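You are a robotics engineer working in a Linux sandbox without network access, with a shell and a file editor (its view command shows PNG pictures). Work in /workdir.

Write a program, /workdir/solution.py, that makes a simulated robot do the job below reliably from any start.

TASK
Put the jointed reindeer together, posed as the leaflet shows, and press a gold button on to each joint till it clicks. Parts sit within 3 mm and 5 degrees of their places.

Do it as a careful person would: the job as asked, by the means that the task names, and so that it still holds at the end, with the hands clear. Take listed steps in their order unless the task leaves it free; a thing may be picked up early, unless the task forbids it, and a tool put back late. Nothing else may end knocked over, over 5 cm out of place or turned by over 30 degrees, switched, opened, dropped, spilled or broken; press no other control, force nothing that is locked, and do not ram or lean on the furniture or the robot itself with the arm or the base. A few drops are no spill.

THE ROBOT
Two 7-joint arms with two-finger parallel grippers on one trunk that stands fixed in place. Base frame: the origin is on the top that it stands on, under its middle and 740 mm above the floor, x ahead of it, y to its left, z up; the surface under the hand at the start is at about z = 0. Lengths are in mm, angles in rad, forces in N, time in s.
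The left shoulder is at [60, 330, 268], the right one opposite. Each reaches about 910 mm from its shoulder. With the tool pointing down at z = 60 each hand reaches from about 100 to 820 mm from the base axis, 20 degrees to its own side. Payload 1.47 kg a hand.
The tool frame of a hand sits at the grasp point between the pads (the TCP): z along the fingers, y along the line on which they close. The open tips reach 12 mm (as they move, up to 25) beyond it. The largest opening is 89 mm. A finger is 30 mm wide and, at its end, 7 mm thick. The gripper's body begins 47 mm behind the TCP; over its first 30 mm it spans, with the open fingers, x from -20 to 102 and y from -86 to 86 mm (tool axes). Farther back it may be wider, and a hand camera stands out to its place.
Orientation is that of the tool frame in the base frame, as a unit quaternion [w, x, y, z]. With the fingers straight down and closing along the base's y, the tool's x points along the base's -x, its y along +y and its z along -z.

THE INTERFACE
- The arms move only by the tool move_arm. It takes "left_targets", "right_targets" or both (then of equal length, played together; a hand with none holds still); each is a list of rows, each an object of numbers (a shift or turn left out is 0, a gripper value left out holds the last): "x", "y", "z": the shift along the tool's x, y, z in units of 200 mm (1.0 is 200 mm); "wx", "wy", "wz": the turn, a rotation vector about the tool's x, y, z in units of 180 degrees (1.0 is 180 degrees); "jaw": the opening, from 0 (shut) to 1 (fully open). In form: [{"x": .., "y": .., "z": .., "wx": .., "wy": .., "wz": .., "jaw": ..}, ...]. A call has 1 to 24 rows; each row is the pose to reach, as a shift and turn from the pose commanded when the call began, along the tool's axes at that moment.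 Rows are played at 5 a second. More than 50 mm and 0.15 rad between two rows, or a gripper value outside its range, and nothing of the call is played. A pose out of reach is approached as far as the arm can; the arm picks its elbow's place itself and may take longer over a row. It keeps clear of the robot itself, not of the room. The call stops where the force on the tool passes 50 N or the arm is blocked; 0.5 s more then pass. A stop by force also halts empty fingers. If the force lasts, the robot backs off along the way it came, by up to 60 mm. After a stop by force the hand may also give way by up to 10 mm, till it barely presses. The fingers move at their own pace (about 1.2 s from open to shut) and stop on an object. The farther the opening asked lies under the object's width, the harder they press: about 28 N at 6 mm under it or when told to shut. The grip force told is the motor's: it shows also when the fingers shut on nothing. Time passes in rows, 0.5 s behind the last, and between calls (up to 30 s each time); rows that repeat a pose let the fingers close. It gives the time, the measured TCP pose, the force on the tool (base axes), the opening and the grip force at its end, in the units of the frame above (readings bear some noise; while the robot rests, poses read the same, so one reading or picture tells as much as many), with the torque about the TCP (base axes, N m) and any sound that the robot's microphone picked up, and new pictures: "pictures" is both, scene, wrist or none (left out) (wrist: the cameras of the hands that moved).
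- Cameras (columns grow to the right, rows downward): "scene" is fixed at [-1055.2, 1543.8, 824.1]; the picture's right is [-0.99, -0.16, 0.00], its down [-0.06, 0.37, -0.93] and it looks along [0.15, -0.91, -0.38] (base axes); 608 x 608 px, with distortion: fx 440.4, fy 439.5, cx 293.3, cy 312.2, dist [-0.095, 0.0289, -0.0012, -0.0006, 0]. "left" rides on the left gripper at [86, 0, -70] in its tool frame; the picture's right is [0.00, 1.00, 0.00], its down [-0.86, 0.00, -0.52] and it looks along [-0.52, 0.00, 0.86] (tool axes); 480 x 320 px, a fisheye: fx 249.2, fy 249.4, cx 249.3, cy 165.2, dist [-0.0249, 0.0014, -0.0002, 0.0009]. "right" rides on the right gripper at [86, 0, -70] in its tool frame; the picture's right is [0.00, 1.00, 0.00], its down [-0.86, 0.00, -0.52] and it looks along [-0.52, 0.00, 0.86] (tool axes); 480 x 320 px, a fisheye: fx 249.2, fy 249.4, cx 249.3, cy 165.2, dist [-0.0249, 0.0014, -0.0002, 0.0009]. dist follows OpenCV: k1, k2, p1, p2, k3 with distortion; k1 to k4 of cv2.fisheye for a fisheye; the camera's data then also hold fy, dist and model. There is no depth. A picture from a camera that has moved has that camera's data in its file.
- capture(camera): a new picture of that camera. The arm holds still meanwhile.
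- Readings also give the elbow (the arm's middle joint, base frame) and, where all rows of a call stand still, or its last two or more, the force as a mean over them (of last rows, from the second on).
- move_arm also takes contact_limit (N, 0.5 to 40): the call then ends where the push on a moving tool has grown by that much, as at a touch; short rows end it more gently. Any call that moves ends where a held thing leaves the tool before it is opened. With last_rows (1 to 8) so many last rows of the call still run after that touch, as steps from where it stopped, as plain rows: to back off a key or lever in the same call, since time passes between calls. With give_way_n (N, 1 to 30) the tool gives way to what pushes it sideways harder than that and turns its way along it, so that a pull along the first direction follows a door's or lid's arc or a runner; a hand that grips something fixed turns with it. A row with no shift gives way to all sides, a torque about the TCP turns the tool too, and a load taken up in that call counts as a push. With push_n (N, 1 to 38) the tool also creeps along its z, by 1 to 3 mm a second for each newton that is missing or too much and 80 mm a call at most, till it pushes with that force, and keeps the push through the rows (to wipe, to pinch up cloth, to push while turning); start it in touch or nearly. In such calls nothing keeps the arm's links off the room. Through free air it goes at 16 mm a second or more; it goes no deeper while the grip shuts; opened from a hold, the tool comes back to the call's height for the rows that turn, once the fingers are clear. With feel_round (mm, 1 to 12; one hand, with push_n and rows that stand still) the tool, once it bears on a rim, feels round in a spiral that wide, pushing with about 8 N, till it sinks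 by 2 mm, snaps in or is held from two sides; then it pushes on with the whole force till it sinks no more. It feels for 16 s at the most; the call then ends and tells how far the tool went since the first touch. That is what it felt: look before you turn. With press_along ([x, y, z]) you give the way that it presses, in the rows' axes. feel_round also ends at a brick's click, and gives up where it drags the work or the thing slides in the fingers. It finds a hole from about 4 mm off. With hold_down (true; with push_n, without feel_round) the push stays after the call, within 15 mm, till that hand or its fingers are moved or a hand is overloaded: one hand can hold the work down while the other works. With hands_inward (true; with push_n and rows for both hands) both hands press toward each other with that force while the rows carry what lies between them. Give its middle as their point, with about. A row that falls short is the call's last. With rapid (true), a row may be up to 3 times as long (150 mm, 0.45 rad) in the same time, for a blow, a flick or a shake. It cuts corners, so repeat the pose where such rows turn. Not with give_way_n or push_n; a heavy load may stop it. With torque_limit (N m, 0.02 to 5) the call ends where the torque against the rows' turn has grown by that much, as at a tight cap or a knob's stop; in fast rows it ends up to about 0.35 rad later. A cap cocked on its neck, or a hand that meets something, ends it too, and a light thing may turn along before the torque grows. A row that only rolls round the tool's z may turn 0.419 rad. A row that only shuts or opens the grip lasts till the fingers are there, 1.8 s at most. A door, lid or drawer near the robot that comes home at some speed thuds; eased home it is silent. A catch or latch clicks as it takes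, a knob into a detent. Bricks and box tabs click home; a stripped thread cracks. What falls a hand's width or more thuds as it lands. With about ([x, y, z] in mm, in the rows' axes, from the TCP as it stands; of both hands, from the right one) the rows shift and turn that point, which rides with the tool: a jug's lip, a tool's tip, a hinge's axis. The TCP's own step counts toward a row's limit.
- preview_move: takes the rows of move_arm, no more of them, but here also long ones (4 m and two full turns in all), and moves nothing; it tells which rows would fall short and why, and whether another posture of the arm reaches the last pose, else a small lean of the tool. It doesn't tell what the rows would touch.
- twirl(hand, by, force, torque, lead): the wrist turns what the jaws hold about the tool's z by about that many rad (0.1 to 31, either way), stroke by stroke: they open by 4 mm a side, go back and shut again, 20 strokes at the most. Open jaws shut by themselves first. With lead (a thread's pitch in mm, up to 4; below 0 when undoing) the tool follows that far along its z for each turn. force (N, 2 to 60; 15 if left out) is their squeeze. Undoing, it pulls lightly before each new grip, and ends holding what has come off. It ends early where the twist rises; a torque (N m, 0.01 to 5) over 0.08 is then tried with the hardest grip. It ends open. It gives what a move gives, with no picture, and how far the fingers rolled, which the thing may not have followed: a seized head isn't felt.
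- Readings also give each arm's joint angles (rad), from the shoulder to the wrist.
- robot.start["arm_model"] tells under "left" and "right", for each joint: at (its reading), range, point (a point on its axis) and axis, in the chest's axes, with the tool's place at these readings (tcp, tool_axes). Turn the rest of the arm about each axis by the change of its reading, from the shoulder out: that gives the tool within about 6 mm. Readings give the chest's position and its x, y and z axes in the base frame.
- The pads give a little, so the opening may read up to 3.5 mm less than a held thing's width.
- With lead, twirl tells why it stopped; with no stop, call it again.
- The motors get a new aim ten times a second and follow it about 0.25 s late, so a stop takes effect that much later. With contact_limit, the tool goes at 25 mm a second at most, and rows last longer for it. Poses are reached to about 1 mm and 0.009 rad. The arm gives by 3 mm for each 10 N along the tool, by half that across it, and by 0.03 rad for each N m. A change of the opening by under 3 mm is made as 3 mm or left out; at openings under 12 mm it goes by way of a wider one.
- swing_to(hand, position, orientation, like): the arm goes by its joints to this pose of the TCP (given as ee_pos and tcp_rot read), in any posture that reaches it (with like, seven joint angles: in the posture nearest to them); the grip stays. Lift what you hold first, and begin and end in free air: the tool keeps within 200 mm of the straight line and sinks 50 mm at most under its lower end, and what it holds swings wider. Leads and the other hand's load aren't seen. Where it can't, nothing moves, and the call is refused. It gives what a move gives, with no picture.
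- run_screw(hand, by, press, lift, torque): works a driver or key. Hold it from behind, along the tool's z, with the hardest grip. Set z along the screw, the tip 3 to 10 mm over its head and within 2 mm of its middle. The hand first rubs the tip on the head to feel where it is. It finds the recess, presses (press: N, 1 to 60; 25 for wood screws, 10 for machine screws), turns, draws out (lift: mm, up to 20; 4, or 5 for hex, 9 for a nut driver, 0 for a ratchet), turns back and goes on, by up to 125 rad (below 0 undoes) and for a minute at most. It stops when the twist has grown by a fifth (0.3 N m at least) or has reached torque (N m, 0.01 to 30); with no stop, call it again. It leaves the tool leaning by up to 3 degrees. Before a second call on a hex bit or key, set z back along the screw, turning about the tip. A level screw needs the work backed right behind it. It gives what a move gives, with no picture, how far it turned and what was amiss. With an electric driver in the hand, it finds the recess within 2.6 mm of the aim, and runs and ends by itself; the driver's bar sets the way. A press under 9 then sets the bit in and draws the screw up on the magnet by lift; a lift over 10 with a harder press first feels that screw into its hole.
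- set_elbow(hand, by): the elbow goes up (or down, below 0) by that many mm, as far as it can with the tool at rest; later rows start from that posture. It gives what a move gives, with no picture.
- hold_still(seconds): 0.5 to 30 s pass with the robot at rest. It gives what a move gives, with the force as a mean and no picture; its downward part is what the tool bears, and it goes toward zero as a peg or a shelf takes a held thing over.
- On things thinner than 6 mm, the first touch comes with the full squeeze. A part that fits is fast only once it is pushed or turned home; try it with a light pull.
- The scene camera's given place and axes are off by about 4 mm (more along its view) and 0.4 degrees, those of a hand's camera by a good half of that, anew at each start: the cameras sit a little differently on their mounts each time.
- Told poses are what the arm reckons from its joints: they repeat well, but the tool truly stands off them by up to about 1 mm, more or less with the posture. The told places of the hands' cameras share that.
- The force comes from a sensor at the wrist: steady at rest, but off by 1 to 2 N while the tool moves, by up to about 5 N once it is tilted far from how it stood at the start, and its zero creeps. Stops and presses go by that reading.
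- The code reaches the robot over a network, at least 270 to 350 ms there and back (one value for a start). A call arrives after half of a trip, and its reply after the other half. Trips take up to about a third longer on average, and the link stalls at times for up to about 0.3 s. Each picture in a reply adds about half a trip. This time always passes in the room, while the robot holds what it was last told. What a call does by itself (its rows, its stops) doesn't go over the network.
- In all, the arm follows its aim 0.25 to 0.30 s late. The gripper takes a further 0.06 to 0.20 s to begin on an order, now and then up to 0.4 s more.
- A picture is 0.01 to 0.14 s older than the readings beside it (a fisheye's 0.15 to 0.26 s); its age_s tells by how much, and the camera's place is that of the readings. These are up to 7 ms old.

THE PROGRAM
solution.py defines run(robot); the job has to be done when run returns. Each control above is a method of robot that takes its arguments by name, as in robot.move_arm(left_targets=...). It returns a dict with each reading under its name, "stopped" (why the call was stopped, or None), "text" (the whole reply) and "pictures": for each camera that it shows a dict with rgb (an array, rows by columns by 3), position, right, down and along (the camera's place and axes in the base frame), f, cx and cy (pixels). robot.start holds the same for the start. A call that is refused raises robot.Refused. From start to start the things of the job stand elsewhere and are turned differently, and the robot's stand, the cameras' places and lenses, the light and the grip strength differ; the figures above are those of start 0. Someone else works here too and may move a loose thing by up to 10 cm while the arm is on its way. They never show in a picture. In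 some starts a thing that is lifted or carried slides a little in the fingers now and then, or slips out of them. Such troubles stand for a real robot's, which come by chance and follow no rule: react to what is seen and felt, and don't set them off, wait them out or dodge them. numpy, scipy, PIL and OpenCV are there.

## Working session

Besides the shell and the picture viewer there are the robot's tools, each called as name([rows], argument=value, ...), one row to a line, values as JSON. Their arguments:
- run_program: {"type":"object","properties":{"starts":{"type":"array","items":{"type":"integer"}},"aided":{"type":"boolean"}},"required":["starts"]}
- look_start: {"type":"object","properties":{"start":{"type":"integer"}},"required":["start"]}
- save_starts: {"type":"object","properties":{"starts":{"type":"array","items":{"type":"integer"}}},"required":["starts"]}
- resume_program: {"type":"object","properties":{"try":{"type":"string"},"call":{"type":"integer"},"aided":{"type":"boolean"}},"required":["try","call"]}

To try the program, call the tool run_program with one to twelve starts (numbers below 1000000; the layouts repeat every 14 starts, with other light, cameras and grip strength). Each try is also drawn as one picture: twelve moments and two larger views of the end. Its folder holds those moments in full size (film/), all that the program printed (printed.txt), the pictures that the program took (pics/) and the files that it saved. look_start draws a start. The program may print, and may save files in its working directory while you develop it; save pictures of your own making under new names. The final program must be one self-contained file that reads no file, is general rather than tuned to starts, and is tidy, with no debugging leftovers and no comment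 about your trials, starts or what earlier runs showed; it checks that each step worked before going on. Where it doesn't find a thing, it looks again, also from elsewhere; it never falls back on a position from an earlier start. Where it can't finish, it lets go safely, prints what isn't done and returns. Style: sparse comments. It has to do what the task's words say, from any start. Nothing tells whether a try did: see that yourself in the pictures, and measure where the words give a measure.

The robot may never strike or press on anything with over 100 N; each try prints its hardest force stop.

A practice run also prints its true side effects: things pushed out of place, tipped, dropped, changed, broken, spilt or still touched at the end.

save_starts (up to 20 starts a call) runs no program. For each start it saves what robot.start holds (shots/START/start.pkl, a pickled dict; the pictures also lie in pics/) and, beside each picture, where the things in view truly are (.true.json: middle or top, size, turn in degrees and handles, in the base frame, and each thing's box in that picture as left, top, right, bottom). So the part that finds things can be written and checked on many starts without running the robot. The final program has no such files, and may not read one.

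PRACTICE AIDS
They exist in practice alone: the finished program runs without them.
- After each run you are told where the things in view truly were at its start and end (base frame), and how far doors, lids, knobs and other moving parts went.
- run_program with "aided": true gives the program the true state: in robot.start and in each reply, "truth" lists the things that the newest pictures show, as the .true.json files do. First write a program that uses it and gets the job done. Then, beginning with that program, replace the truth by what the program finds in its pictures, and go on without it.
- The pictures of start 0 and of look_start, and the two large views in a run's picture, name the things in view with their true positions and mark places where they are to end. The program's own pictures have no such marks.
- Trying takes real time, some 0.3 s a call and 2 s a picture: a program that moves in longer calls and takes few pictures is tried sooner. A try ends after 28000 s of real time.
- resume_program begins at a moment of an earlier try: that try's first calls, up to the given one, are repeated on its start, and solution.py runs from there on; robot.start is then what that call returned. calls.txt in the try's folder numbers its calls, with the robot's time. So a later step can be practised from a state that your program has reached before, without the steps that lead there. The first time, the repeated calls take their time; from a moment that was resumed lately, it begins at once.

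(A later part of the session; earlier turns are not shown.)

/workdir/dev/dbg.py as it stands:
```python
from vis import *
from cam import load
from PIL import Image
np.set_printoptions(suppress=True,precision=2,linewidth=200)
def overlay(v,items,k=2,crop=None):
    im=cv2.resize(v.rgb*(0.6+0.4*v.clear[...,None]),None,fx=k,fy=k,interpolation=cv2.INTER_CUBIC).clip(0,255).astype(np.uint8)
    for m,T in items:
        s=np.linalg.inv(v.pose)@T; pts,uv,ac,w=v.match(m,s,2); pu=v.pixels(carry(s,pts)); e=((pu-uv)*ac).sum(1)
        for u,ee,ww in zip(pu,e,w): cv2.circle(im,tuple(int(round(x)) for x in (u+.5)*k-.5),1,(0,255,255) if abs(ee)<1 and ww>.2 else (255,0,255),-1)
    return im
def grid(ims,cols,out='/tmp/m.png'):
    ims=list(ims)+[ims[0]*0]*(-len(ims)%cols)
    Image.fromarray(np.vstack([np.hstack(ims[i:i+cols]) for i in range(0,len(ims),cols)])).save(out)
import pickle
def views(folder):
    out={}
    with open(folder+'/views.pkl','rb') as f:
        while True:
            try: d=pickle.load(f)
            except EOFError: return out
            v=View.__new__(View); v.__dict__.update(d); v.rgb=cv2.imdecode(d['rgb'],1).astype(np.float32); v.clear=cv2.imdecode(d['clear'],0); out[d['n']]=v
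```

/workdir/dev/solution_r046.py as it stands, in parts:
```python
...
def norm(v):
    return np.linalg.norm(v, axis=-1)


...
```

View /workdir/runs/046_start404/film.png

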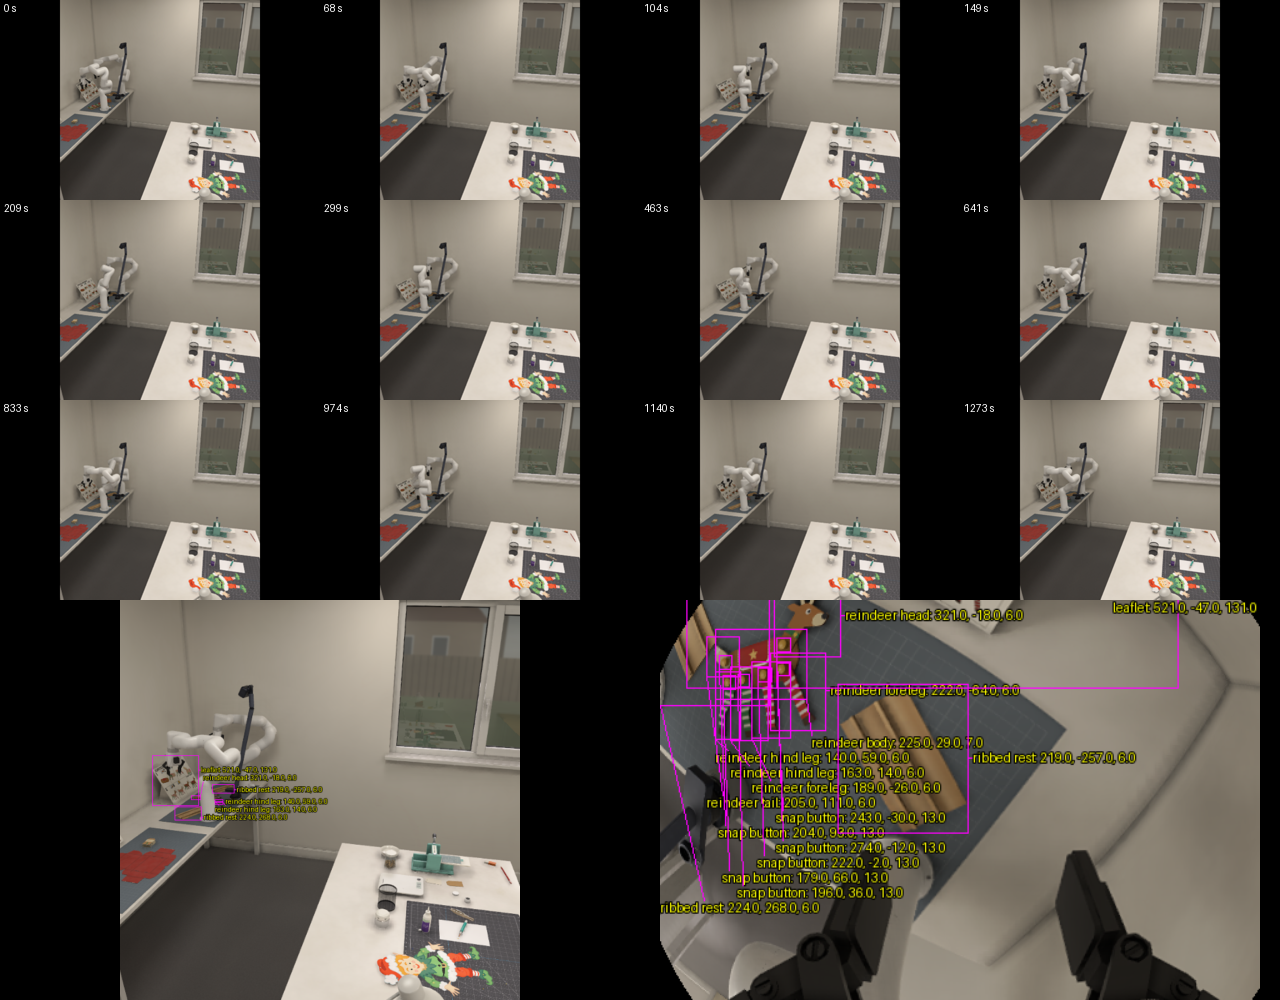

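```bash
cd /workdir; ls runs/046_start404 runs/046_start404/film; sed -n 830,1230p /workdir/solution.py
```

```text
runs/046_start404:
calls.txt
film
film.png
pics
printed.txt
solution.py

runs/046_start404/film:
00_0s.png
01_68s.png
02_104s.png
03_149s.png
04_209s.png
05_299s.png
06_463s.png
07_641s.png
08_833s.png
09_974s.png
10_1140s.png
11_1273s.png

def row(way):
    return dict(zip(('x', 'y', 'z', 'wx', 'wy', 'wz'), (way / np.repeat([200, np.pi], 3)).tolist()))


class Arm:
    """One arm: its readings, straight moves, planned swings and pictures."""

    def __init__(self, robot, side):
        self.robot, self.side, self.chain = robot, side, Chain(robot.start, side)
        self.other = self.home = self.thing = self.held = self.held_on_edge = None
        self.parked = self.calibrated = self.clicked = False
        self.floor, self.fix, self.trail, self.barred, self.passed = 280., np.eye(4), [], [], []
        self.rng = np.random.default_rng(0)
        self.read(robot.start)
        self.aim = self.pose
        balls = self.balls()
        self.room = Room((np.minimum(balls[:, :2].min(0) - 80, -NEAR), np.maximum(balls[:, :2].max(0) + 80, NEAR[1])))

    def read(self, reply):
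        turned = Rotation.from_quat(np.roll(reply[self.side + '_tcp_rot'], -1))
        self.pose = frame(reply[self.side + '_ee_pos'], turned.as_matrix())
        self.q, self.width = np.array(reply[self.side + '_joint angles']), reply[self.side + '_grip_width']
        self.force = np.array(reply[self.side + '_ft_force'])
        self.clicked |= bool(re.search('heard:.*(snap|click)', reply.get('text') or ''))

    def balls(self, q=None):
        c, r, _ = self.chain.balls(self.q if q is None else q, hand_balls(self.width))
        return np.vstack([np.c_[c, r], self.chain.foot])

    def loaded(self, width):
        """The hand's shape with what it holds."""
        load = carry(self.held, self.thing.points[::24] - UP * self.thing.height) if self.thing else np.zeros((0, 3))
        return np.vstack([hand_balls(width), np.c_[load, [0] * len(load)]])

    def space(self, hand=None, other=None):
        hand = self.loaded(self.width) if hand is None else hand
        fixed = self.other.balls(other)
        fixed[:, 3] += 20 * (fixed[:, 2] > 200)
        return Space(self.chain, hand, np.vstack([fixed, balls_of(MAST_SHAPE)]), self.room)

    def way_to(self, goal):
        way = inv(self.aim) @ goal
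        return np.r_[way[:3, 3], spin_of(way)]

    def reaches(self, *poses):
        reply = self.robot.preview_move(**{self.side + '_targets': [row(self.way_to(pose)) for pose in poses]})
        return 'short by' not in reply['text']

    def move(self, goal=None, width=None, step=30., hold=0, orbit=0., **options):
        """Goes straight to the goal, or circles about that line. Returns whether it got there."""
        goal = self.aim if goal is None else goal
        while True:
            start, way = self.aim, self.way_to(goal)
            count = int(max(norm(way[:3]) / step, norm(way[3:]) / 0.12)) + 1
            shares = np.r_[np.arange(1, count + 1) / count, [1] * hold][:24]
            jaw = {} if width is None else {'jaw': min(width / OPEN, 1.)}
            sway = np.c_[circle(5), np.zeros((5, 3))] * orbit
            rows = [row(s * way + sway[k % 5] * min(5 - 5 * s, 1)) | jaw for k, s in enumerate(shares)]
            reply = self.robot.move_arm(**{self.side + '_targets': rows}, **options)
            self.read(reply)
            self.aim = start @ nudge(way * shares[-1])
            if "on the row's line" in reply['text']:
                gone = (inv(start) @ self.pose)[:3, 3] @ way[:3] / max(way[:3] @ way[:3], 1e-6)
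                self.aim = start @ nudge(way * gone)
            elif reply['stopped'] or 'short by' in reply['text'] or norm((self.pose - self.aim)[:3, 3]) > 12:
                self.aim = self.pose
                if 'contact_limit' not in options:
                    raise Trouble(reply['stopped'] or 'the arm fell short')
            if reply['stopped'] or shares[-1] == 1:
                return not reply['stopped']

    def swing(self, goal, gap, border):
        """Goes to a posture. What the hand holds stays over the mat, so that it cannot fall to the floor."""
        wanted = gap, self.floor, border if self.thing else -np.inf
        path = self.space().route(self.q, goal, self.rng, wanted, self.passed[:-30:-1])
        if not path:
            return False
        self.passed += path
        ahead = [q for a, b in zip(path, path[1:]) for q in np.linspace(a, b, int(np.abs(b - a)[:6].max()) + 2)[1:]]
        while ahead:
            q = ahead.pop(0)
            p, R = self.chain.pose(q)
            try:
                reply = self.robot.swing_to(hand=self.side, position=p.tolist(), like=q.tolist(),
                                            orientation=np.roll(Rotation.from_matrix(R).as_quat(), 1).tolist())
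            except self.robot.Refused:
                if np.abs(q - self.q).max() < 0.25:
                    self.barred.append(p)
                    return False
                ahead[:0] = (self.q + q) / 2, q
                continue
            self.read(reply)
            self.aim = self.pose if reply['stopped'] else frame(p, R)
            if reply['stopped']:
                raise Trouble(reply['stopped'])
            if np.abs(q - self.q).max() > 0.35:
                return False
        return True

    def entry(self, pose, width):
        """A pose in free air from which the tool can go straight to the given one."""
        hand = np.vstack([self.loaded(width), WRIST])
        centres = carry(pose, hand[:, :3])
        shifts = (np.arange(0, 160, 10)[:, None, None] * circle(16)).reshape(-1, 3)
        columns = np.array([self.chain.shoulder[:2], self.other.chain.shoulder[:2], (0, 0)])
        lack = -gaps((centres + shifts[:, None])[..., :2], hand[:, 3], columns, np.array([135, 115, 125])).min((1, 2))
        overhang = (25 - inset(self.room.mat, pose[:3, 3] + shifts)) * (pose[2, 3] < 70)
        shift = shifts[(norm(shifts) + 4 * np.maximum(lack, 0) + 3 * np.maximum(overhang, 0)).argmin()]
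        return raised(frame(shift) @ pose, max(self.floor + 10 - (centres[:, 2] - hand[:, 3]).min(), 0))

    def plans(self, options, width, moving=True, limit=np.inf):
        """(cost, option, poses, posture), best first, for options that are (penalty, poses to run through)."""
        space, found = self.space(hand_balls(width), self.other.home), []
        for index in np.argsort([penalty for penalty, _ in options], kind='stable'):
            penalty, poses = options[index]
            if penalty + 2 >= min([plan[0] for plan in found] + [limit]):
                break
            poses = [self.entry(poses[0], width), *poses]
            penalty += 3 * sum(norm(place - poses[0][:3, 3]) < 50 for place in self.barred)
            found += [(cost + penalty, index, poses, q) for cost, q in space.choices(poses, self.q if moving else None)]
        return sorted(found, key=lambda plan: plan[0])

    def travel(self, postures):
        """Swings to the first of the postures that it finds a way to. Returns which one that is."""
        self.retreat()
        self.parked = False
        for more, border in ((14, 45), (0, 45), (0, 20), (-6, 0), (-6, -np.inf)):
            for index, q in enumerate(postures):
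                if self.swing(q, TRAVEL_GAP + more, border):
                    return index
        raise OutOfReach('no way there for the %s arm' % self.side)

    def enter(self, plans, width=None):
        """Brings the tool to the first pose of the best option that it can get to. Returns which one that is."""
        self.other.park()
        self.retreat()
        if width and width < self.width - 3:
            self.move(width=width)
        _, index, poses, _ = plans[self.travel([plan[3] for plan in plans[:4]])]
        self.trail = poses[:1]
        self.move(poses[1], width, hold=1 + int(abs((width or self.width) - self.width) / 14))
        self.trail = poses[:2]
        return index

    def park(self):
        if self.home is not None and not self.parked:
            self.travel([self.home])
            self.parked = True

    def lower(self, goal, step=2.):
        """Goes down to the goal unless it touches something first. Returns the height that is left."""
        self.move(goal, step=step, contact_limit=3.)
        return self.pose[2, 3] - goal[2, 3]

    def withdraw(self):
        """Lifts a low hand, aslant if the robot's own body is in the way, and notes a way out from there."""
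        if self.pose[2, 3] < 55:
            goals = [frame(shift + 22 * UP) @ self.aim for shift in (0, *20 * circle(8))]
            self.move(next(filter(self.reaches, goals), goals[0]), step=8)
        self.trail = [self.entry(self.aim, self.width)]

    def retreat(self):
        while self.trail:
            pose = self.trail.pop()
            if norm((pose - self.aim)[:3, 3]) > 3:
                self.move(pose)

    def look(self):
        picture = self.robot.capture(camera=self.side)['pictures'][self.side]
        view = View(picture, self.pose[:3, 3], self.fix, self.calibrated)
        view.hide_fingers(view.tool, self.width)
        view.hide_balls(np.vstack([self.space().fixed, self.chain.foot, self.balls()[:len(self.chain.link)]]))
        return view


def seat(joint):
    _, x, y, angle = JOINTS[joint]
    return flat(x, y, THICK, np.radians(angle))


def grip(model, heading, lean=0., bite=0., end=0):
    """The tool's pose in a thing's frame. A leaning tool holds it near the pads' low corner."""
    x, y, along, width = model.holds[end]
    R = pointing(along + heading, lean)
    if not lean:
        return frame((x, y, tip_reach(width) - model.height + (2.5 if model.name == 'button' else 0.6)), R)
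    level = R[:, 0] * [1, 1, 0] / np.cos(lean)
    corner = np.array([x, y, 0.8 - model.height]) - np.sign(lean) * level * bite
    return frame(corner - R @ [-15 * np.sign(lean), 0, tip_reach(width)], R)


def laying(held, model):
    """The lean at which a held thing is as near to upright as the hand can bring it, and the tilt that is left."""
    up = held[:3, :3] @ model.up
    lean = wrap(np.arctan2(up[0], -up[2]) - 1) + 1
    if model.name != 'button' and lean > 2 and (lean > 2.6 or carry(held, model.middle)[0] > 12):
        return lean - np.pi, np.pi  # a face-down part can only be turned over hanging by its end
    best = np.clip(lean, -0.6, 1.1 if model.name == 'button' else 1.2)
    return best, abs(lean - best)


def fingertips(tool, width, opening):
    return carry(tool, [(x, s * y, tip_reach(width)) for x in (-15, -7, 0, 7, 15) for s in (-1, 1)
                        for y in np.linspace(width / 2 + 3, opening / 2 + 7, 4)])


class Job:
    def __init__(self, robot):
        self.arms = left, right = [Arm(robot, side) for side in SIDES]
        left.other, right.other = right, left
        self.models = {model.name: model for model in [*map(Plate, DRAWINGS), Button()]}
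        self.overturned = [Plate(name, -1) for name in BACKS] + [Button(1), Button(2)]
        self.leads = {name: [] for name in self.models}
        self.trunk = self.models['body']
        self.limbs = [carry(seat(k), self.models[joint[0]].area) for k, joint in enumerate(JOINTS)]
        self.figure = np.vstack([self.trunk.area] + self.limbs)
        self.table, self.body, self.settled = None, None, np.full(2, np.inf)
        self.fitted, self.buttoned = set(), set()
        self.tried, self.drawn, self.failures = [], 0, collections.Counter()
        self.rng = np.random.default_rng(0)

    # Looking

    def survey(self):
        """Parks both arms high, and finds the mat and first leads to the things."""
        def lookout(arm, y, heading):
            side = np.sign(arm.chain.shoulder[1])
            arm.enter(arm.plans([(8 * abs(off), [frame((295, side * y, 320), pointing(side * heading + off, 0.15))])
                                 for off in (0, -0.4, 0.4, -0.9, 0.9)], OPEN), OPEN)
            return arm.look()

        for arm in self.arms:
            arm.move(raised(arm.aim, max(310 - arm.aim[2, 3], 0)))
        views = [lookout(arm, 320, -0.6) for arm in self.arms]
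        for arm in self.arms:
            arm.home, arm.parked = arm.q, True
        for y, heading in ((90, 0.5), (300, -1.5), (150, -0.8)):
            views += [lookout(arm, y, heading) for arm in self.arms]
            found = [one for view in views for one in detect([self.trunk], [view], (-100, -900), (500, 900), 3)]
            score, self.body, _ = max(found, key=lambda one: one[0], default=(0, None, None))
            if score > 0.6:
                break
        else:
            raise Trouble('the body is nowhere to be seen')
        self.table = Table(views, self.body, np.array([arm.chain.shoulder[:2] for arm in self.arms] + [(0, 0)]))
        for arm in self.arms:
            arm.room, arm.floor = self.table.room, TRAVEL_FLOOR
        for name in self.models:
            found = [one for view in views for one in self.loose(name, [view], 0.5, close=False)]
            for _, pose, model in sorted(found, key=lambda one: one[0]):
                self.lead(name, carry(pose, model.middle))

    def lead(self, name, place, there=True):
        self.leads[name] = [other for other in self.leads[name] if norm(other[:2] - place[:2]) > 20] + [place] * there

    def choose(self, options, *widths):
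        """The arm and the opening that are best for any of their options, with the plans."""
        best, chosen = np.inf, None
        for width, arm in itertools.product(widths, sorted(self.arms, key=lambda arm: arm.parked)):
            change = 2. * (arm.parked and not arm.other.parked) + 12 * (width != widths[0])
            plans = arm.plans(options(arm, width), width, limit=best - change)
            if plans and plans[0][0] + change < best:
                best, chosen = plans[0][0] + change, (arm, plans, width)
        if not chosen:
            raise OutOfReach('out of reach')
        return chosen

    def outlooks(self, place, distance, leans, sight=GAZE):
        """Options from which a hand camera has a free view of the place."""
        columns = np.vstack([balls_of(MAST_SHAPE)] + [arm.chain.foot for arm in self.arms])
        options = []
        for heading, lean, shift in itertools.product(HEADINGS, leans, (0, 70)):
            R = pointing(heading, lean)
            eye = place + self.table.outward(place) * shift - R @ sight * distance
            if gaps(np.linspace(place, eye, 12)[1:], np.zeros(11), columns[:, :3], columns[:, 3]).min() > 15:
                options.append((5 * abs(leans[0] - lean) + shift / 18 + self.rng.random(), [frame(eye - R @ LENS, R)]))
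        return options

    def look_at(self, place, distance, leans=(0.3, 0.55, 0.05, -0.15)):
        options = self.outlooks(np.r_[place[:2], 8.], distance, leans)
        arm, *way = self.choose(lambda arm, _: [(cost + 6 * (not arm.calibrated), at) for cost, at in options], WIDE)
        arm.enter(*way)
        view = arm.look()
        self.table.note(view)
        return view

    def loose(self, name, views, least, close=True, box=None):
        """(score, pose, model) of the things of a kind in the pictures that are not part of the figure."""
        models = [self.models[name]] + [model for model in self.overturned if close and model.name == name]
        joints = self.buttoned if name == 'button' else self.fitted
        taken = [carry(self.body @ seat(k), models[0].middle) for k in joints]
        (low, high), out = box or self.table.mat, []
        for score, pose, model in detect(models, views, low - 50, high + 50, 14 if name == 'button' and not box else 8):
            place = carry(pose, model.middle)
            if name in ('button', 'tail'):  # plain shapes, which the edges of a rest can mimic
                score -= 0.15 * (norm(views[0].tints(place + 19 * circle(16))[0]) > 0.3).mean()
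            if score > least and all(norm(place[:2] - other[:2]) > 10 for other in taken):
                out.append((score, pose, model))
        return sorted(out, key=lambda one: -one[0])

    def find(self, name):
        """A loose thing's pose and model, and a picture of it. Where the leads give out, the mat is searched."""
        leads, visited, least = self.leads, [], max(0.63 - 0.04 * self.setbacks(), 0.45)
        faint, sure = {'body': (least, least), 'button': (least - 0.1, 0.85)}.get(name, (0.36, 0.63))
        spots = lattice(self.table.low + 50, self.table.high, 0., 152.).reshape(-1, 3)
        spots = sorted(spots, key=lambda spot: -norm(spot - (leads[name] or [self.body[:3, 3]])[-1]))
        while leads[name] or spots:
            place = (leads[name] or spots).pop()
            visited.append(place[:2])
            with contextlib.suppress(OutOfReach):
                view = self.look_at(place, 280. if name == 'body' else 190.)
                for score, pose, model in self.loose(name, [view], faint):
                    middle = carry(pose, model.middle)
                    if norm(middle[:2] - place[:2]) < 40:
                        self.lead(name, middle, False)
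                        if score < sure:
                            score, pose, model = self.second_look(model, pose, view)
                        if score > least:
                            return pose, model, view
                    elif score > least and norm(middle[:2] - visited).min() > 30:
                        self.lead(name, middle)
        raise Missing('no loose %s is to be seen' % name)

    def second_look(self, model, pose, earlier):
        """Tells from a slanting view whether a thing is there, lying aslant or another way up."""
        place = carry(pose, model.middle)
        view = self.look_at(place, 140., (-0.15, 0.05, 0.3))
        if model.name != 'button':
            aslant, share = locate_aslant(model, [earlier, view], pose)
            return share * max(likeness(model, one, aslant) for one in (earlier, view)), pose, model
        found = self.loose('button', [view, earlier], 0., box=(place[:2], place[:2]))
        return next((one for one in found if norm(one[1][:2, 3] - place[:2]) < 10), (0., np.eye(4), None))

    def track_body(self, view):
        pose, share = relocate(self.models['body'], view, self.body)
        if share < 0.5:
            raise Trouble('the body is not where it was')
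        self.body = pose

    def track_held(self, arm, view):
        """Measures how the thing sits in the fingers, and hides it in the picture."""
        model, guess = arm.thing, view.tool @ arm.held
        if model.name == 'button':
            pose, share = relocate(model, view, guess, (2, 2, 0.01, 1e-4, 1e-4, 1e-4))
        else:
            pose, share = relocate(model, view, guess)
            sigma, spans = (HELD, (3, 2)) if share > 0.85 else (FREE, (10, 8, 6, 4, 3, 2))
            pose, share = locate(model, [view], pose, sigma, spans)
        if share < 0.4 or (model.name == 'button' and norm((pose - guess)[:3, 3]) > 1.7):
            raise Trouble('the %s has slid in the fingers' % model.name)
        arm.held = inv(view.tool) @ pose
        view.hide(carry(pose, model.corners * [1, 1, 1.2]))

    def measure(self, joint, view):
        """By how much a part is turned from its pose in the leaflet; None unless it sits on its peg."""
        home = self.body @ seat(joint)
        model = self.models[JOINTS[joint][0]].less(np.zeros((1, 3)))
        sag = (0.6 if joint in self.buttoned else 1.2) / norm(model.middle)
        droop = nudge([0, 0, 0, *np.cross(UP, model.middle) * sag / norm(model.middle)])
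        best = (0.63, None)
        for angle in (0, 0.12, -0.12, 0.25, -0.25, 0.4, -0.4):
            guess = home @ flat(0, 0, 0, angle) @ droop
            pose, share = locate(model, [view], guess, (0.5, 0.5, 0.2, sag, sag, 0.1), (10, 7, 5, 3, 2))
            off = inv(home) @ pose
            if share > best[0] and norm(off[:3, 3]) < 2:
                best = share, yaw_of(off)
            if best[0] > 0.75:
                break
        return best[1]

    def calibrate(self, arm):
        """Finds how the camera sits on its mount, from pictures of the body taken from several sides."""
        model, views = self.models['body'], []
        options = self.outlooks(self.body[:3, 3], 150., (0.,), SIGHT)
        for _ in range(3):
            spread = [(cost + sum(14 * max(poses[0][:3, 0] @ v.tool[:3, 0] + 0.4, 0) ** 2 for v in views), poses)
                      for cost, poses in options]
            arm.enter(arm.plans(spread, WIDE), WIDE)
            views.append(arm.look())
        sights = [(v, model, lambda x, v=v: inv(v.pose @ nudge(x[:6])) @ self.body @ nudge(x[6:])) for v in views]
        x, share = adjust(sights, MOUNTED + (3, 3, 0.01, 1e-3, 1e-3, 0.05), (16, 12, 9, 6, 4, 2.5, 2))
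        if share < 0.88 - 0.04 * len(self.fitted):
            raise Trouble('the pictures of the body do not agree')
        arm.fix, arm.calibrated, self.body = arm.fix @ nudge(x[:6]), True, self.body @ flat(*x[6:8], 0, x[11])

    # Handling

    def grips(self, model, pose, opening):
        """(penalty, tool's pose in the thing's frame, whether it can be fitted so) of the ways to take a thing."""
        width, upright = WIDTHS[model.name], model.up[2] > 0
        if model.name == 'button':
            headings = (0, np.pi) if model.up[0] else (np.arange(40) + self.rng.random()) * np.pi / 20
            found = [(cost, grip(model, heading, lean, bite), not lean and pose[2, 3] < model.height + 2)
                     for cost, lean, bite in BUTTON_GRIPS for heading in headings if lean or upright]
        else:
            found = [(0, grip(model, heading), True) for heading in (0, np.pi)]
            found += [(cost + 2 * end, grip(model, heading, lean * np.cos(heading), bite, end), False)
                      for cost, lean, bite in END_GRIPS for end in (1, 2) for heading in (0, np.pi)]
            found = [way for way in found if not model.covers(fingertips(way[1], width + 3, opening)).any()]
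        if not upright:
```

```bash
cd /workdir; sed -n 1230,1620p /workdir/solution.py
```

```text
        if not upright:
            found = [(cost / 2 + 30 * max(laying(inv(hold), model)[1] - 0.5, 0), hold, False)
                     for cost, hold, _ in found]
        tips = np.array([fingertips(pose @ hold, width, opening) for _, hold, _ in found])
        crowd = (5 - self.leeway(tips, model, pose)).clip(0)
        on_foot = ((self.table.off_columns(tips).min(-1) < 66) & (tips[..., 2] < 11)).any(1)
        extra = (4 * crowd.max(1) + (4 if model.name == 'button' else 14) * crowd.mean(1)
                 + sum(16 * (KDTree(tried).query(tips)[0].max(1) < 7) for tried in self.tried))
        return [(cost + more + self.peg_penalty(pose @ hold, opening) + self.rng.random(), hold, direct)
                for (cost, hold, direct), more, barred in zip(found, extra, on_foot) if not barred]

    def leeway(self, points, model, pose):
        """How far places around a thing are from other things, and from pieces of the figure that stand as high."""
        pieces = [(self.trunk.area, THICK)] + [(self.limbs[k], 2 * THICK) for k in self.fitted]
        known = np.vstack([carry(pose, model.area)] + [carry(self.body, area) for area, _ in pieces])
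        free = np.where(pose[2, 3] < model.height + 8, self.table.leeway(points, known), np.inf)
        for area, height in pieces:
            gap = self.table.distances(carry(self.body, area))[self.table.cells(points)]
            free = np.where(points[..., 2] < height + 1, np.minimum(free, gap), free)
        return free

    def peg_penalty(self, tool, opening):
        """Grows as fingers on their way to a pose pass close to a peg or a fitted button."""
        pegs = carry(inv(tool) @ self.body, [(x, y, 8) for _, x, y, _ in JOINTS])
        beyond = np.c_[np.abs(pegs[:, :2]), pegs[:, 2]] - (15, opening / 2 + 7, tip_reach(opening))
        gap = norm(beyond.clip(0)) - [7.5 if k in self.buttoned else PEG / 2 for k in range(6)]
        return 16 * np.clip(3 - gap.min(), 0, 3.5)

    def placings(self, model, joint, held):
        """Options that bring a thing, held as given, on to its joint."""
        home = self.body @ seat(joint)
        places = [home]
        if model.name == 'button':
            places = [flat(*home[:3, 3] + UP * model.height, heading) for heading in HEADINGS]
        inward = self.body[:3, 3] - home[:3, 3]
        goals = [place @ inv(held) for place in places]
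        return [(6 * max(0.6 - goal[:3, 0] @ inward / norm(inward), 0), [raised(goal, 14), goal]) for goal in goals]

    def fetch(self, name, joint):
        """Takes up a thing for a joint. One that can only be taken awkwardly is first set down in the open."""
        width = WIDTHS[name]

        @functools.cache
        def later(arm, heading):
            options = self.placings(model, joint, inv(grip(model, heading)))
            plans = arm.plans(options * arm.calibrated, width + 8, moving=False)
            return min(plans[0][0], DETOUR) if plans else DETOUR

        def onward(arm, hold, direct):
            turned = name != 'button' and hold[:3, 0] @ grip(model, 0)[:3, 0] < 0
            return later(arm, np.pi * turned) if direct else DETOUR

        for _ in range(6):
            pose, model, view = self.find(name)
            self.leads[name].insert(0 if self.setbacks() % 3 == 2 else len(self.leads[name]), carry(pose, model.middle))
            with contextlib.suppress(OutOfReach):
                if self.draw_clear(model, pose):
                    continue
            openings = [width + SPARE] + [OPEN] * int(self.table.off_columns(pose[:3, 3]).min() < 140)
            grips = {opening: self.grips(model, pose, opening) for opening in openings}
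            arm, plans, opening = self.choose(lambda arm, opening: [
                (cost + onward(arm, hold, direct), [backed(pose @ hold, 22), pose @ hold])
                for cost, hold, direct in grips[opening]], *grips)
            self.tried.append(fingertips(plans[0][2][-1], width, opening))
            _, hold, direct = grips[opening][arm.enter(plans, opening)]
            square = self.pick(arm, model, pose, view, hold)
            self.tried.pop()
            if square and onward(arm, hold, direct) < DETOUR:
                self.track_held(arm, arm.look())
                return arm
            self.set_down(arm)
        raise Trouble('the %s cannot be brought to its place' % name)

    def draw_clear(self, model, pose):
        """Draws a hemmed-in thing that could not be taken into the open, with the shut fingers on its top."""
        area = carry(raised(pose, 1.5 - model.height), model.area)
        misses = sum(norm(area - tips.mean(0)).min() < 25 for tips in self.tried[self.drawn:])
        if misses < 2 or self.leeway(area, model, pose).min() > 10:
            return False
        self.drawn = len(self.tried)
        shifts = np.arange(5, 110, 5)[:, None, None] * circle(36)
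        places = area + shifts[..., None, :]
        free = np.minimum(self.leeway(places, model, pose), inset(self.table.mat, places))
        cost = 30 * (free < 1).mean(-1).cumsum(0) + np.maximum(24 - free.min(-1), 0) + norm(shifts) / 20
        shift = frame(shifts.reshape(-1, 3)[cost.argmin()])
        tools = [raised(pose @ grip(model, heading), 3) for heading in HEADINGS[::1 if model.name == 'button' else 6]]
        options = [(self.peg_penalty(tool, 0), [raised(tool, 25), tool, shift @ tool]) for tool in tools]
        arm, *way = self.choose(lambda *_: options, 1.)
        arm.lower(tools[arm.enter(*way)], 1.5)
        arm.move(hold=4, push_n=2.)
        arm.move(shift @ arm.aim, step=0.8, push_n=2., contact_limit=12.)
        self.lead(model.name, carry(pose, model.middle), False)
        self.lead(model.name, carry(shift @ pose, model.middle))
        arm.withdraw()
        return True

    def pick(self, arm, model, pose, earlier, hold):
        """Takes a thing up. Returns whether it sits squarely in the fingers."""
        view, width = arm.look(), WIDTHS[model.name]
        now, share = relocate(model, view, pose)
        if view.calibrated and earlier.calibrated and (share < 0.7 or norm(carry(now - pose, model.middle)) > 2.5):
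            now, share = locate_aslant(model, [earlier, view], pose)
        if share < 0.65 or likeness(model, view, now) < 0.35 or carry(now, model.middle)[2] < model.height - 3.5:
            raise Trouble('the %s is not where it was' % model.name)
        goal, square = now @ hold, now[2, 2] > 0.995
        tips, roll = carry(goal, UP * tip_reach(width)), np.arcsin(goal[2, 1])
        if not square:  # level fingers reach down past its low edge
            goal = about(tips, np.cross(now[:3, 2], UP)) @ goal
            goal = raised(goal, -min(width / 2 * abs(roll) + 3, fingertips(goal, width, width)[:, 2].min() - 0.6))
        square &= self.clasp(arm, self.within_reach(arm, goal), width, model.spare + 2 * (not square), abs(roll) > 0.15)
        arm.thing, arm.held = model, inv(arm.pose) @ now
        arm.held_on_edge = inv(arm.pose) @ about(tips, goal[:3, 0] * (roll - np.copysign(np.pi / 2, roll))) @ now
        if square:
            arm.held[1, 3] = inv(hold)[1, 3]
        self.lead(model.name, carry(pose, model.middle), False)
        self.table.taken &= (self.table.distances(carry(now, model.area)) > 8) | (now[2, 3] > model.height + 2)
        arm.move(backed(arm.aim, 22), step=10)
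        arm.trail.pop()
        arm.retreat()
        return square

    def within_reach(self, arm, goal):
        """Next to a column the robot holds its hand off; a slightly shallower grip may still do."""
        if self.table.off_columns(goal[:3, 3]).min() > 140:
            return goal
        for less in (0, 1.2, 2.4):
            shy = frame(self.table.outward(goal[:3, 3]) * less) @ goal
            if arm.reaches(backed(shy, 12), shy):
                return shy
        raise Trouble('the hand cannot get there this way')

    def clasp(self, arm, goal, width, short=2., on_edge=False):
        """Shuts the fingers at the goal, or a little short of it. Returns whether they got all the way."""
        arm.move(backed(goal, 12))
        left = arm.lower(goal, 3.)
        if left > short:
            raise Trouble('the fingers met something')
        arm.move(raised(arm.aim, -left if left < 2 else 0.4))
        arm.move(width=0., hold=1)
        if not (2 if on_edge else 0.68 * width) < arm.width < 1.32 * width:
            arm.move(width=max(arm.width, width) + 8)
            raise Trouble('the fingers missed')
        return left < 2

    def set_down(self, arm):
        """Lays down what the arm holds. A part that was taken aslant may be squeezed up on edge on the way."""
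        width = np.inf
        while arm.width < width - 4:
            width = arm.width
            if width < 0.6 * WIDTHS[arm.thing.name]:
                arm.held = arm.held_on_edge
            goal = self.carry_off(arm)
        arm.lower(goal, 3.)
        self.release(arm)

    def carry_off(self, arm):
        """Brings what the arm holds over a free spot from which it is easy to take. Returns the pose to lay it."""
        model, table = arm.thing, self.table
        size = max(norm(model.points - model.middle).max(), 24.)
        spots = table.grid[::8, ::8].reshape(-1, 3)
        figure = carry(self.body, self.figure)
        free = np.min([table.leeway(spots, figure), table.distances(figure)[table.cells(spots)],
                       inset(table.mat, spots) - 15], 0) - size
        reach = table.off_columns(spots)
        worker = reach[:, [other.calibrated for other in self.arms] + [False]].min(1)
        cost = (norm(spots - arm.pose[:3, 3]) / 60 + np.maximum(15 - free, 0) + np.maximum(worker - 420, 0) / 10
                + np.maximum([200, 200, 170] - reach, 0).sum(1) / 10)
        (lean, tilt), roll = laying(arm.held, model), 0.35 * (arm.held[1, :3] @ model.up) ** 3
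        tool = frame(R=pointing(0, lean * (abs(roll) < 0.15)) @ turn(0, -roll))
        low = np.vstack([carry(tool @ arm.held, model.corners), fingertips(tool, arm.width, arm.width + 7)])
        tool = raised(tool, 0.3 - low[:, 2].min())
        x, y, z = carry(tool @ arm.held, model.middle)
        tool = flat(max(z - 10, 0) - x, -y, 0) @ tool  # a face-down part is stood on end and tips toward the hand
        options = []
        for _ in range(3):
            spot = spots[cost.argmin()]
            goals = [flat(*spot[:2], 0, heading) @ tool for heading in HEADINGS]
            options += [(cost.min() + 3 * tilt * abs(goal[1, 1]), [raised(goal, 22), goal]) for goal in goals]
            cost[norm(spots - spot) < 60] = np.inf
        return options[arm.enter(arm.plans(options, arm.width + 8))][1][1]

    def release(self, arm):
        self.lead(arm.thing.name, carry(arm.pose @ arm.held, arm.thing.middle))
        arm.thing = None
        arm.move(width=arm.width + 7)
        arm.move(raised(arm.aim, 22), step=8, hold=1)
        arm.trail = arm.trail[:1]

    # The steps

    def make_room(self):
        """Slides the body, by one of its pegs, to where its limbs and the hands have room."""
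        table, model = self.table, self.models['body']
        holds = [seat(k) @ grip(self.models[joint[0]], 0) for k, joint in enumerate(JOINTS)]
        outline = np.vstack([self.figure] + [fingertips(hold, 22, 30) for hold in holds])
        outline = np.unique((outline / 8).round() * (8, 8, 0), axis=0)
        work = np.array([T[:3, 3] for T in holds + [seat(k) for k in range(6)]])
        moves = np.mgrid[-160:161:8, -120:121:8, -4:5].reshape(3, -1).T * [1, 1, 0.12]

        def moved(points, share=1.):
            turned = points @ back(turn(2, moves[:, 2] * share) @ self.body[:3, :3])
            return turned + (self.body[:3, 3] + moves * [share, share, 0])[:, None]

        own, shape, reach = carry(self.body, model.area), moved(outline), table.off_columns(moved(work)).min(1)
        free = np.min([table.leeway(shape, own), inset(table.mat, shape) + 10,
                       table.off_columns(shape).min(-1) - 63], (0, 2))
        swept = np.hstack([moved(model.points[model.rim][::9], share) for share in (0.25, 0.5, 0.75)])
        cramp = np.maximum(11 - free, 0) ** 2 / 4 + (np.maximum([165, 165, 159] - reach, 0) ** 2).sum(1) / 90
        cost = (cramp + np.maximum(5 - table.leeway(swept, own).min(1), 0) * 4 + norm(moves[:, :2]) / 30
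                + 4 * np.abs(moves[:, 2]) + 2.5 * moves.any(1))
        dx, dy, angle = moves[cost.argmin()]
        if not (dx or dy or angle):
            return False
        target = flat(dx, dy, 0) @ self.body @ flat(0, 0, 0, angle)
        holds = [frame((x, y, tip_reach(PEG) + 2), pointing(heading)) for _, x, y, _ in JOINTS for heading in HEADINGS]
        options = [(norm(hold[:2, 3]) / 20, [raised(self.body @ hold, 22), self.body @ hold, target @ hold])
                   for hold in holds]
        arm, *way = self.choose(lambda arm, _: options * arm.calibrated, PEG + SPARE)
        hold = holds[arm.enter(*way)]
        self.track_body(arm.look())
        self.clasp(arm, self.body @ hold, PEG)
        arm.move(raised(target @ hold, 0.5), step=6)
        self.body, table.taken = target, table.taken & (table.distances(own) > 8)
        arm.move(width=PEG + 10)
        arm.withdraw()
        return True

    def fit(self, joint):
        """Sets a part on its peg."""
        name = JOINTS[joint][0]
        arm = self.fetch(name, joint)
        arm.enter(arm.plans(self.placings(arm.thing, joint, arm.held), arm.width + 8))
        self.thread(arm, lambda: self.body @ seat(joint), 9.)
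        self.release(arm)
        view = arm.look()
        self.track_body(view)
        if self.measure(joint, view) is None:
            raise Trouble('the %s is not on its peg' % name)
        self.leads[name].pop()
        self.note_fitted(self.fitted | {joint})

    def note_fitted(self, joints):
        self.fitted = joints
        self.models['body'] = self.trunk.less(np.vstack([self.limbs[k] for k in joints])) if joints else self.trunk

    def thread(self, arm, home, depth):
        """Lowers the held thing's hole over a peg that stands out by depth, feeling for it if need be."""
        for dx, dy in PROBES:
            view = arm.look()
            self.track_held(arm, view)
            self.track_body(view)
            goal = home() @ inv(arm.held) @ flat(dx, dy, 0)
            above = raised(goal, depth + 2.5)
            arm.move(above, hold=1)
            miss = flat(*(above - arm.pose)[:2, 3] * 0.7, 0)
            arm.move(miss @ raised(above, -1.5))
            if arm.move(miss @ raised(goal, depth * 0.6), step=0.22, orbit=0.8, contact_limit=4.):
                arm.lower(miss @ raised(goal, 0.3), 1.5)
            left = (arm.pose - goal)[2, 3]
            if left < depth * 0.64:
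                return goal
            arm.move(raised(arm.aim, 4), hold=1)
        raise Trouble('the %s does not go on to its peg' % arm.thing.name)

    def button(self, joint):
        """Presses a button on to a joint till it clicks."""
        arm = self.fetch('button', joint)
        options = self.placings(arm.thing, joint, arm.held)
        goal = options[arm.enter(arm.plans(options, arm.width + 8))][1][1]
        place = inv(self.body) @ goal @ arm.held
        arm.clicked = False
        self.thread(arm, lambda: self.body @ place, 5.)
        for push in (3.5, 1.5, 1.5, 1.5):
            arm.move(raised(arm.aim, -push), step=1.2)
            if arm.clicked or arm.force[2] > 9.5 + 2 * self.setbacks():
                break
        arm.move(raised(arm.aim, (arm.pose - arm.aim)[2, 3] + 0.5))
        if not arm.clicked:
            raise Trouble('the button did not click')
        self.buttoned.add(joint)
        self.release(arm)
        self.leads['button'].pop()

    def straighten(self, joint, angle):
        """Turns a part about its peg."""
        model = self.models[JOINTS[joint][0]]
        width = WIDTHS[model.name]
        holds = [raised(grip(model, heading), -1. if 'leg' in model.name else 0.) for heading in (0, np.pi)]

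        def poses(hold):
            home = self.body @ seat(joint)
            return [raised(home @ flat(0, 0, 0, angle) @ hold, 22), home @ flat(0, 0, 0, angle) @ hold, home @ hold]

        arm, *way = self.choose(lambda arm, _: [(0, poses(hold)) for hold in holds] * arm.calibrated, width + 9)
        hold = holds[arm.enter(*way)]
        self.track_body(arm.look())
        _, start, end = poses(hold)
        self.clasp(arm, start, width)
        arm.move(end, step=2)
        arm.move(width=width + 7)
        arm.move(raised(arm.aim, 22), step=8)

    def review(self):
        """Looks at the figure, and puts right whatever has shifted."""
        for count in range(10):
            self.lead('body', self.body[:3, 3])
            self.body, _, view = self.find('body')
            self.track_body(view)
            angles = {joint: self.measure(joint, view) for joint in self.fitted}
            self.note_fitted({joint for joint, angle in angles.items() if angle is not None} | self.buttoned)
            crooked = [(joint, angle) for joint, angle in angles.items()
                       if angle and abs(angle) > np.radians(3.2 if joint in self.buttoned else 2.2)]
            reach = self.table.off_columns(self.body[:3, 3])[:2]
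            for arm, distance in zip(self.arms, reach):
                if not arm.calibrated and distance <= max(reach.min(), 520):
                    self.calibrate(arm)
            if crooked:
                self.straighten(*crooked[0])
            elif self.fitted or count > 2 or norm(self.body[:2, 3] - self.settled) < 10 or not self.make_room():
                self.settled = self.body[:2, 3]
                return
        raise Trouble('the figure does not stay as it is posed')

    def recover(self):
        """Empties the hands and takes them back into free air."""
        for arm in self.arms:
            if arm.parked:
                continue
            if arm.thing:
                arm.move(hold=2, contact_limit=20.)
                if arm.width < 2:
                    self.lead(arm.thing.name, arm.pose[:3, 3])
                    arm.thing = None
            arm.withdraw()
            if arm.thing:
                self.set_down(arm)

    def let_go(self):
        """Lays down on the spot whatever is still held."""
        for arm in self.arms:
            if arm.thing:
                arm.lower(raised(arm.aim, -carry(arm.aim @ arm.held, arm.thing.corners)[:, 2].min()), 4.)
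                self.release(arm)

    def work(self):
        if self.table is None:
            self.survey()
        self.review()
        for joint in range(6):
            if joint not in self.fitted:
                self.fit(joint)
        for joint in BUTTON_ORDER:
            if joint not in self.buttoned:
                self.review()
                if len(self.fitted) < 6:
                    raise Trouble('a part has come off')
                self.button(joint)
        self.review()

    def setbacks(self):
        return self.failures[len(self.undone())]

    def undone(self):
        return ([JOINTS[k][0] for k in range(6) if k not in self.fitted]
                + ['button on the ' + JOINTS[k][0] for k in range(6) if k not in self.buttoned])


def run(robot):
    job, done = Job(robot), False
    while not done and job.setbacks() < 10:
        try:
            if job.failures:
                job.recover()
            job.work()
            done = True
        except (Trouble, robot.Refused) as trouble:
            print('Trying again:', trouble)
            job.failures[len(job.undone())] += 3 if isinstance(trouble, Missing) else 1
    for step in [job.recover, job.let_go] * (not done) + [arm.park for arm in job.arms]:
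        try:
            step()
        except (Trouble, robot.Refused) as trouble:
            print('While clearing the hands:', trouble)
    print('The reindeer is finished.' if done else 'Not done: ' + ', '.join(job.undone() or ['the pose']))
```

```bash
cd /workdir/dev; cat > judge.py <<'EOF'
import numpy as np, sys
J=[('h',-57.0,-15.1,-22.4),('h',-22.1,-18.3,-0.4),('f',23.75,-18.45,0.),('f',58.65,-16.35,23.7),('t',-64.9,19.75,49.3),('d',60.8,19.25,-9.9)]
def judge(D):
    rel={k:[] for k in range(6)}
    out={}
    for s,(b,parts,btn) in D.items():
        a=np.radians(b[2]); R=np.array([[np.cos(a),np.sin(a)],[-np.sin(a),np.cos(a)]])
        worst=0
        for kind,x,y,yaw in parts:
            p=R@(np.array([x,y])-b[:2])
            k=min([k for k in range(6) if J[k][0]==kind],key=lambda k:abs(J[k][3]-(yaw-b[2])))
            rel[k].append((s,p)); worst=max(worst,abs(J[k][3]-(yaw-b[2])))
        off=max(min(np.linalg.norm(R@(np.array(q)-b[:2])-J[k][1:3]) for q in btn) for k in range(6))
        out[s]=[worst,off,0]
    for k in rel:
        m=np.median([p for _,p in rel[k]],0)
        for s,p in rel[k]: out[s][2]=max(out[s][2],np.linalg.norm(p-m))
    for s,v in out.items(): print(s,'worst angle %.1f deg, button off peg %.1f mm, part middle off median %.1f mm'%tuple(v))
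if __name__=='__main__':
  judge({
400:((220,28,-64),[('h',156,23,-65),('h',140,70,-86),('f',203,-63,-42),('f',177,-19,-65),('t',212,112,-15),('d',309,-32,-74)],[(208,95),(193,39),(230,-33),(263,-19),(180,72),(213,-2)]),
401:((285,-379,-119),[('h',244,-332,-118),('h',273,-291,-140),('f',201,-420,-95),('f',221,-372,-119),('t',349,-324,-70),('d',288,-487,-128)],[(241,-423),(278,-351),(332,-331),(272,-442),(256,-391),(298,-322)]),
402:((215,-26,-91),[('h',164,49,-115),('h',157,-1,-93),('f',159,-100,-69),('f',155,-48,-92),('t',247,53,-42),('d',268,-119,-100)],[(200,31),(233,-88),(196,-4),(197,-85),(195,-50),(235,38)]),
403:((277,-373,-92),[('h',219,-349,-92),('h',226,-300,-112),('f',220,-447,-69),('f',217,-396,-92),('t',310,-296,-43),('d',327,-469,-103)],[(293,-435),(298,-309),(257,-432),(257,-397),(263,-316),(259,-351)]),
404:((225,29,-56),[('h',140,59,-78),('h',163,14,-55),('f',189,-26,-54),('f',222,-64,-32),('t',205,111,-8),('d',321,-18,-66)],[(243,-30),(204,93),(274,-12),(222,-2),(179,66),(196,36)]),
405:((273,-392,-101),[('h',234,-311,-123),('h',219,-358,-102),('f',204,-456,-78),('f',209,-405,-101),('t',317,-321,-52),('d',307,-494,-111)],[(279,-456),(303,-332),(267,-333),(258,-367),(244,-447),(249,-412)]),
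406:((270,-437,-91),[('h',212,-413,-92),('h',219,-363,-114),('f',214,-511,-68),('f',210,-460,-91),('t',302,-359,-42),('d',322,-531,-101)],[(250,-461),(290,-373),(255,-380),(251,-496),(251,-415),(287,-499)]),
407:((179,-97,80),[('h',233,-131,77),('h',218,-178,56),('f',246,-34,101),('f',242,-84,78),('t',136,-170,129),('d',142,3,70)],[(186,-156),(150,-158),(202,-77),(171,-34),(195,-122),(207,-42)]),
408:((216,16,-87),[('h',156,36,-89),('h',160,86,-110),('f',165,-62,-64),('f',158,-12,-87),('t',243,96,-38),('d',273,-75,-98)],[(237,-44),(198,-9),(197,72),(196,37),(232,81),(201,-44)]),
409:((272,-393,-108),[('h',223,-353,-109),('h',244,-307,-131),('f',197,-449,-84),('f',207,-399,-107),('t',324,-327,-59),('d',295,-498,-118)],[(309,-337),(237,-444),(271,-457),(246,-411),(273,-334),(260,-367)]),
})
EOF
python3 judge.py; cd ../runs; for r in 046_*; do echo $r clicks $(grep -ciE 'click|snap' $r/calls.txt); done; head -5 046_start404/calls.txt | cut -c1-300; ls 046_start404/pics | wc -l; cat ../dev/show.py
```

```text
400 worst angle 1.7 deg, button off peg 1.6 mm, part middle off median 1.6 mm
401 worst angle 1.4 deg, button off peg 1.9 mm, part middle off median 1.8 mm
402 worst angle 1.7 deg, button off peg 1.3 mm, part middle off median 1.9 mm
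403 worst angle 2.4 deg, button off peg 1.9 mm, part middle off median 1.7 mm
404 worst angle 2.0 deg, button off peg 2.4 mm, part middle off median 1.2 mm
405 worst angle 0.7 deg, button off peg 2.1 mm, part middle off median 1.1 mm
406 worst angle 0.7 deg, button off peg 1.8 mm, part middle off median 1.0 mm
407 worst angle 2.7 deg, button off peg 2.0 mm, part middle off median 1.7 mm
408 worst angle 1.6 deg, button off peg 1.8 mm, part middle off median 1.7 mm
409 worst angle 1.0 deg, button off peg 2.3 mm, part middle off median 1.3 mm
046_start400 clicks 0
046_start401 clicks 0
046_start402 clicks 0
046_start403 clicks 0
046_start404 clicks 0
046_start405 clicks 0
046_start406 clicks 0
046_start407 clicks 0
046_start408 clicks 0
046_start409 clicks 0
1 1.3 s move_arm
2 2.4 s move_arm
3 4.6 s swing_to
4 6.5 s swing_to
5 9.1 s swing_to
196
import sys
from dbg import *
# show.py scale cols run:call ...
ims=[];C={}
for a in sys.argv[3:]:
    r,n=a.split(':'); r=r if r[0]=='/' else '/workdir/runs/'+r
    if r not in C: C={r:views(r)}
    for k in n.split(','):
        im=overlay(C[r][max(n for n in C[r] if n<=int(k))],[],float(sys.argv[1])); cv2.putText(im,r[-11:]+':'+k,(4,14),0,.5,(255,0,255)); ims.append(im)
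grid(ims,int(sys.argv[2]))
```

```bash
cd /workdir/runs; ls 046_start404/pics | grep png | tr '\n' ' ' | cut -c1-900; echo; python3 - <<'EOF'
import cv2,glob,numpy as np
def sheet(r,lo,hi,out):
    fs=sorted(glob.glob(f'/workdir/runs/{r}/pics/*.png'))[lo:hi]
    ims=[]
    for f in fs:
        im=cv2.resize(cv2.imread(f),(240,160),interpolation=cv2.INTER_AREA); cv2.putText(im,f.split('/')[-1][:-4],(3,12),0,.4,(255,0,255)); ims.append(im)
    while len(ims)%7: ims.append(ims[0]*0)
    cv2.imwrite(out,np.vstack([np.hstack(ims[i:i+7]) for i in range(0,len(ims),7)]))
sheet('046_start404',6,55,'/tmp/a.png')
sheet('046_start400',4,53,'/tmp/b.png')
EOF
```

```text
000_left.png 000_right.png 000_scene.png 008_left.png 014_right.png 018_left.png 023_right.png 029_right.png 037_left.png 046_left.png 052_left.png 060_right.png 064_right.png 068_right.png 075_right.png 089_right.png 095_right.png 109_left.png 116_left.png 120_left.png 128_left.png 132_left.png 142_left.png 146_left.png 149_left.png 154_left.png 160_left.png 172_left.png 180_left.png 185_left.png 192_left.png 199_left.png 209_left.png 217_left.png 221_left.png 224_left.png 229_left.png 245_left.png 249_left.png 257_left.png 260_left.png 267_left.png 272_left.png 281_right.png 288_right.png 291_right.png 298_right.png 303_right.png 310_right.png 316_right.png 324_right.png 331_right.png 335_right.png 340_right.png 359_right.png 365_right.png 372_right.png 382_right.png 389_right.png 393_right.png 397_right.png 407_left.png 414_left.png 423_left.png 435_left.png 446_right.png 454_right.pn
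```

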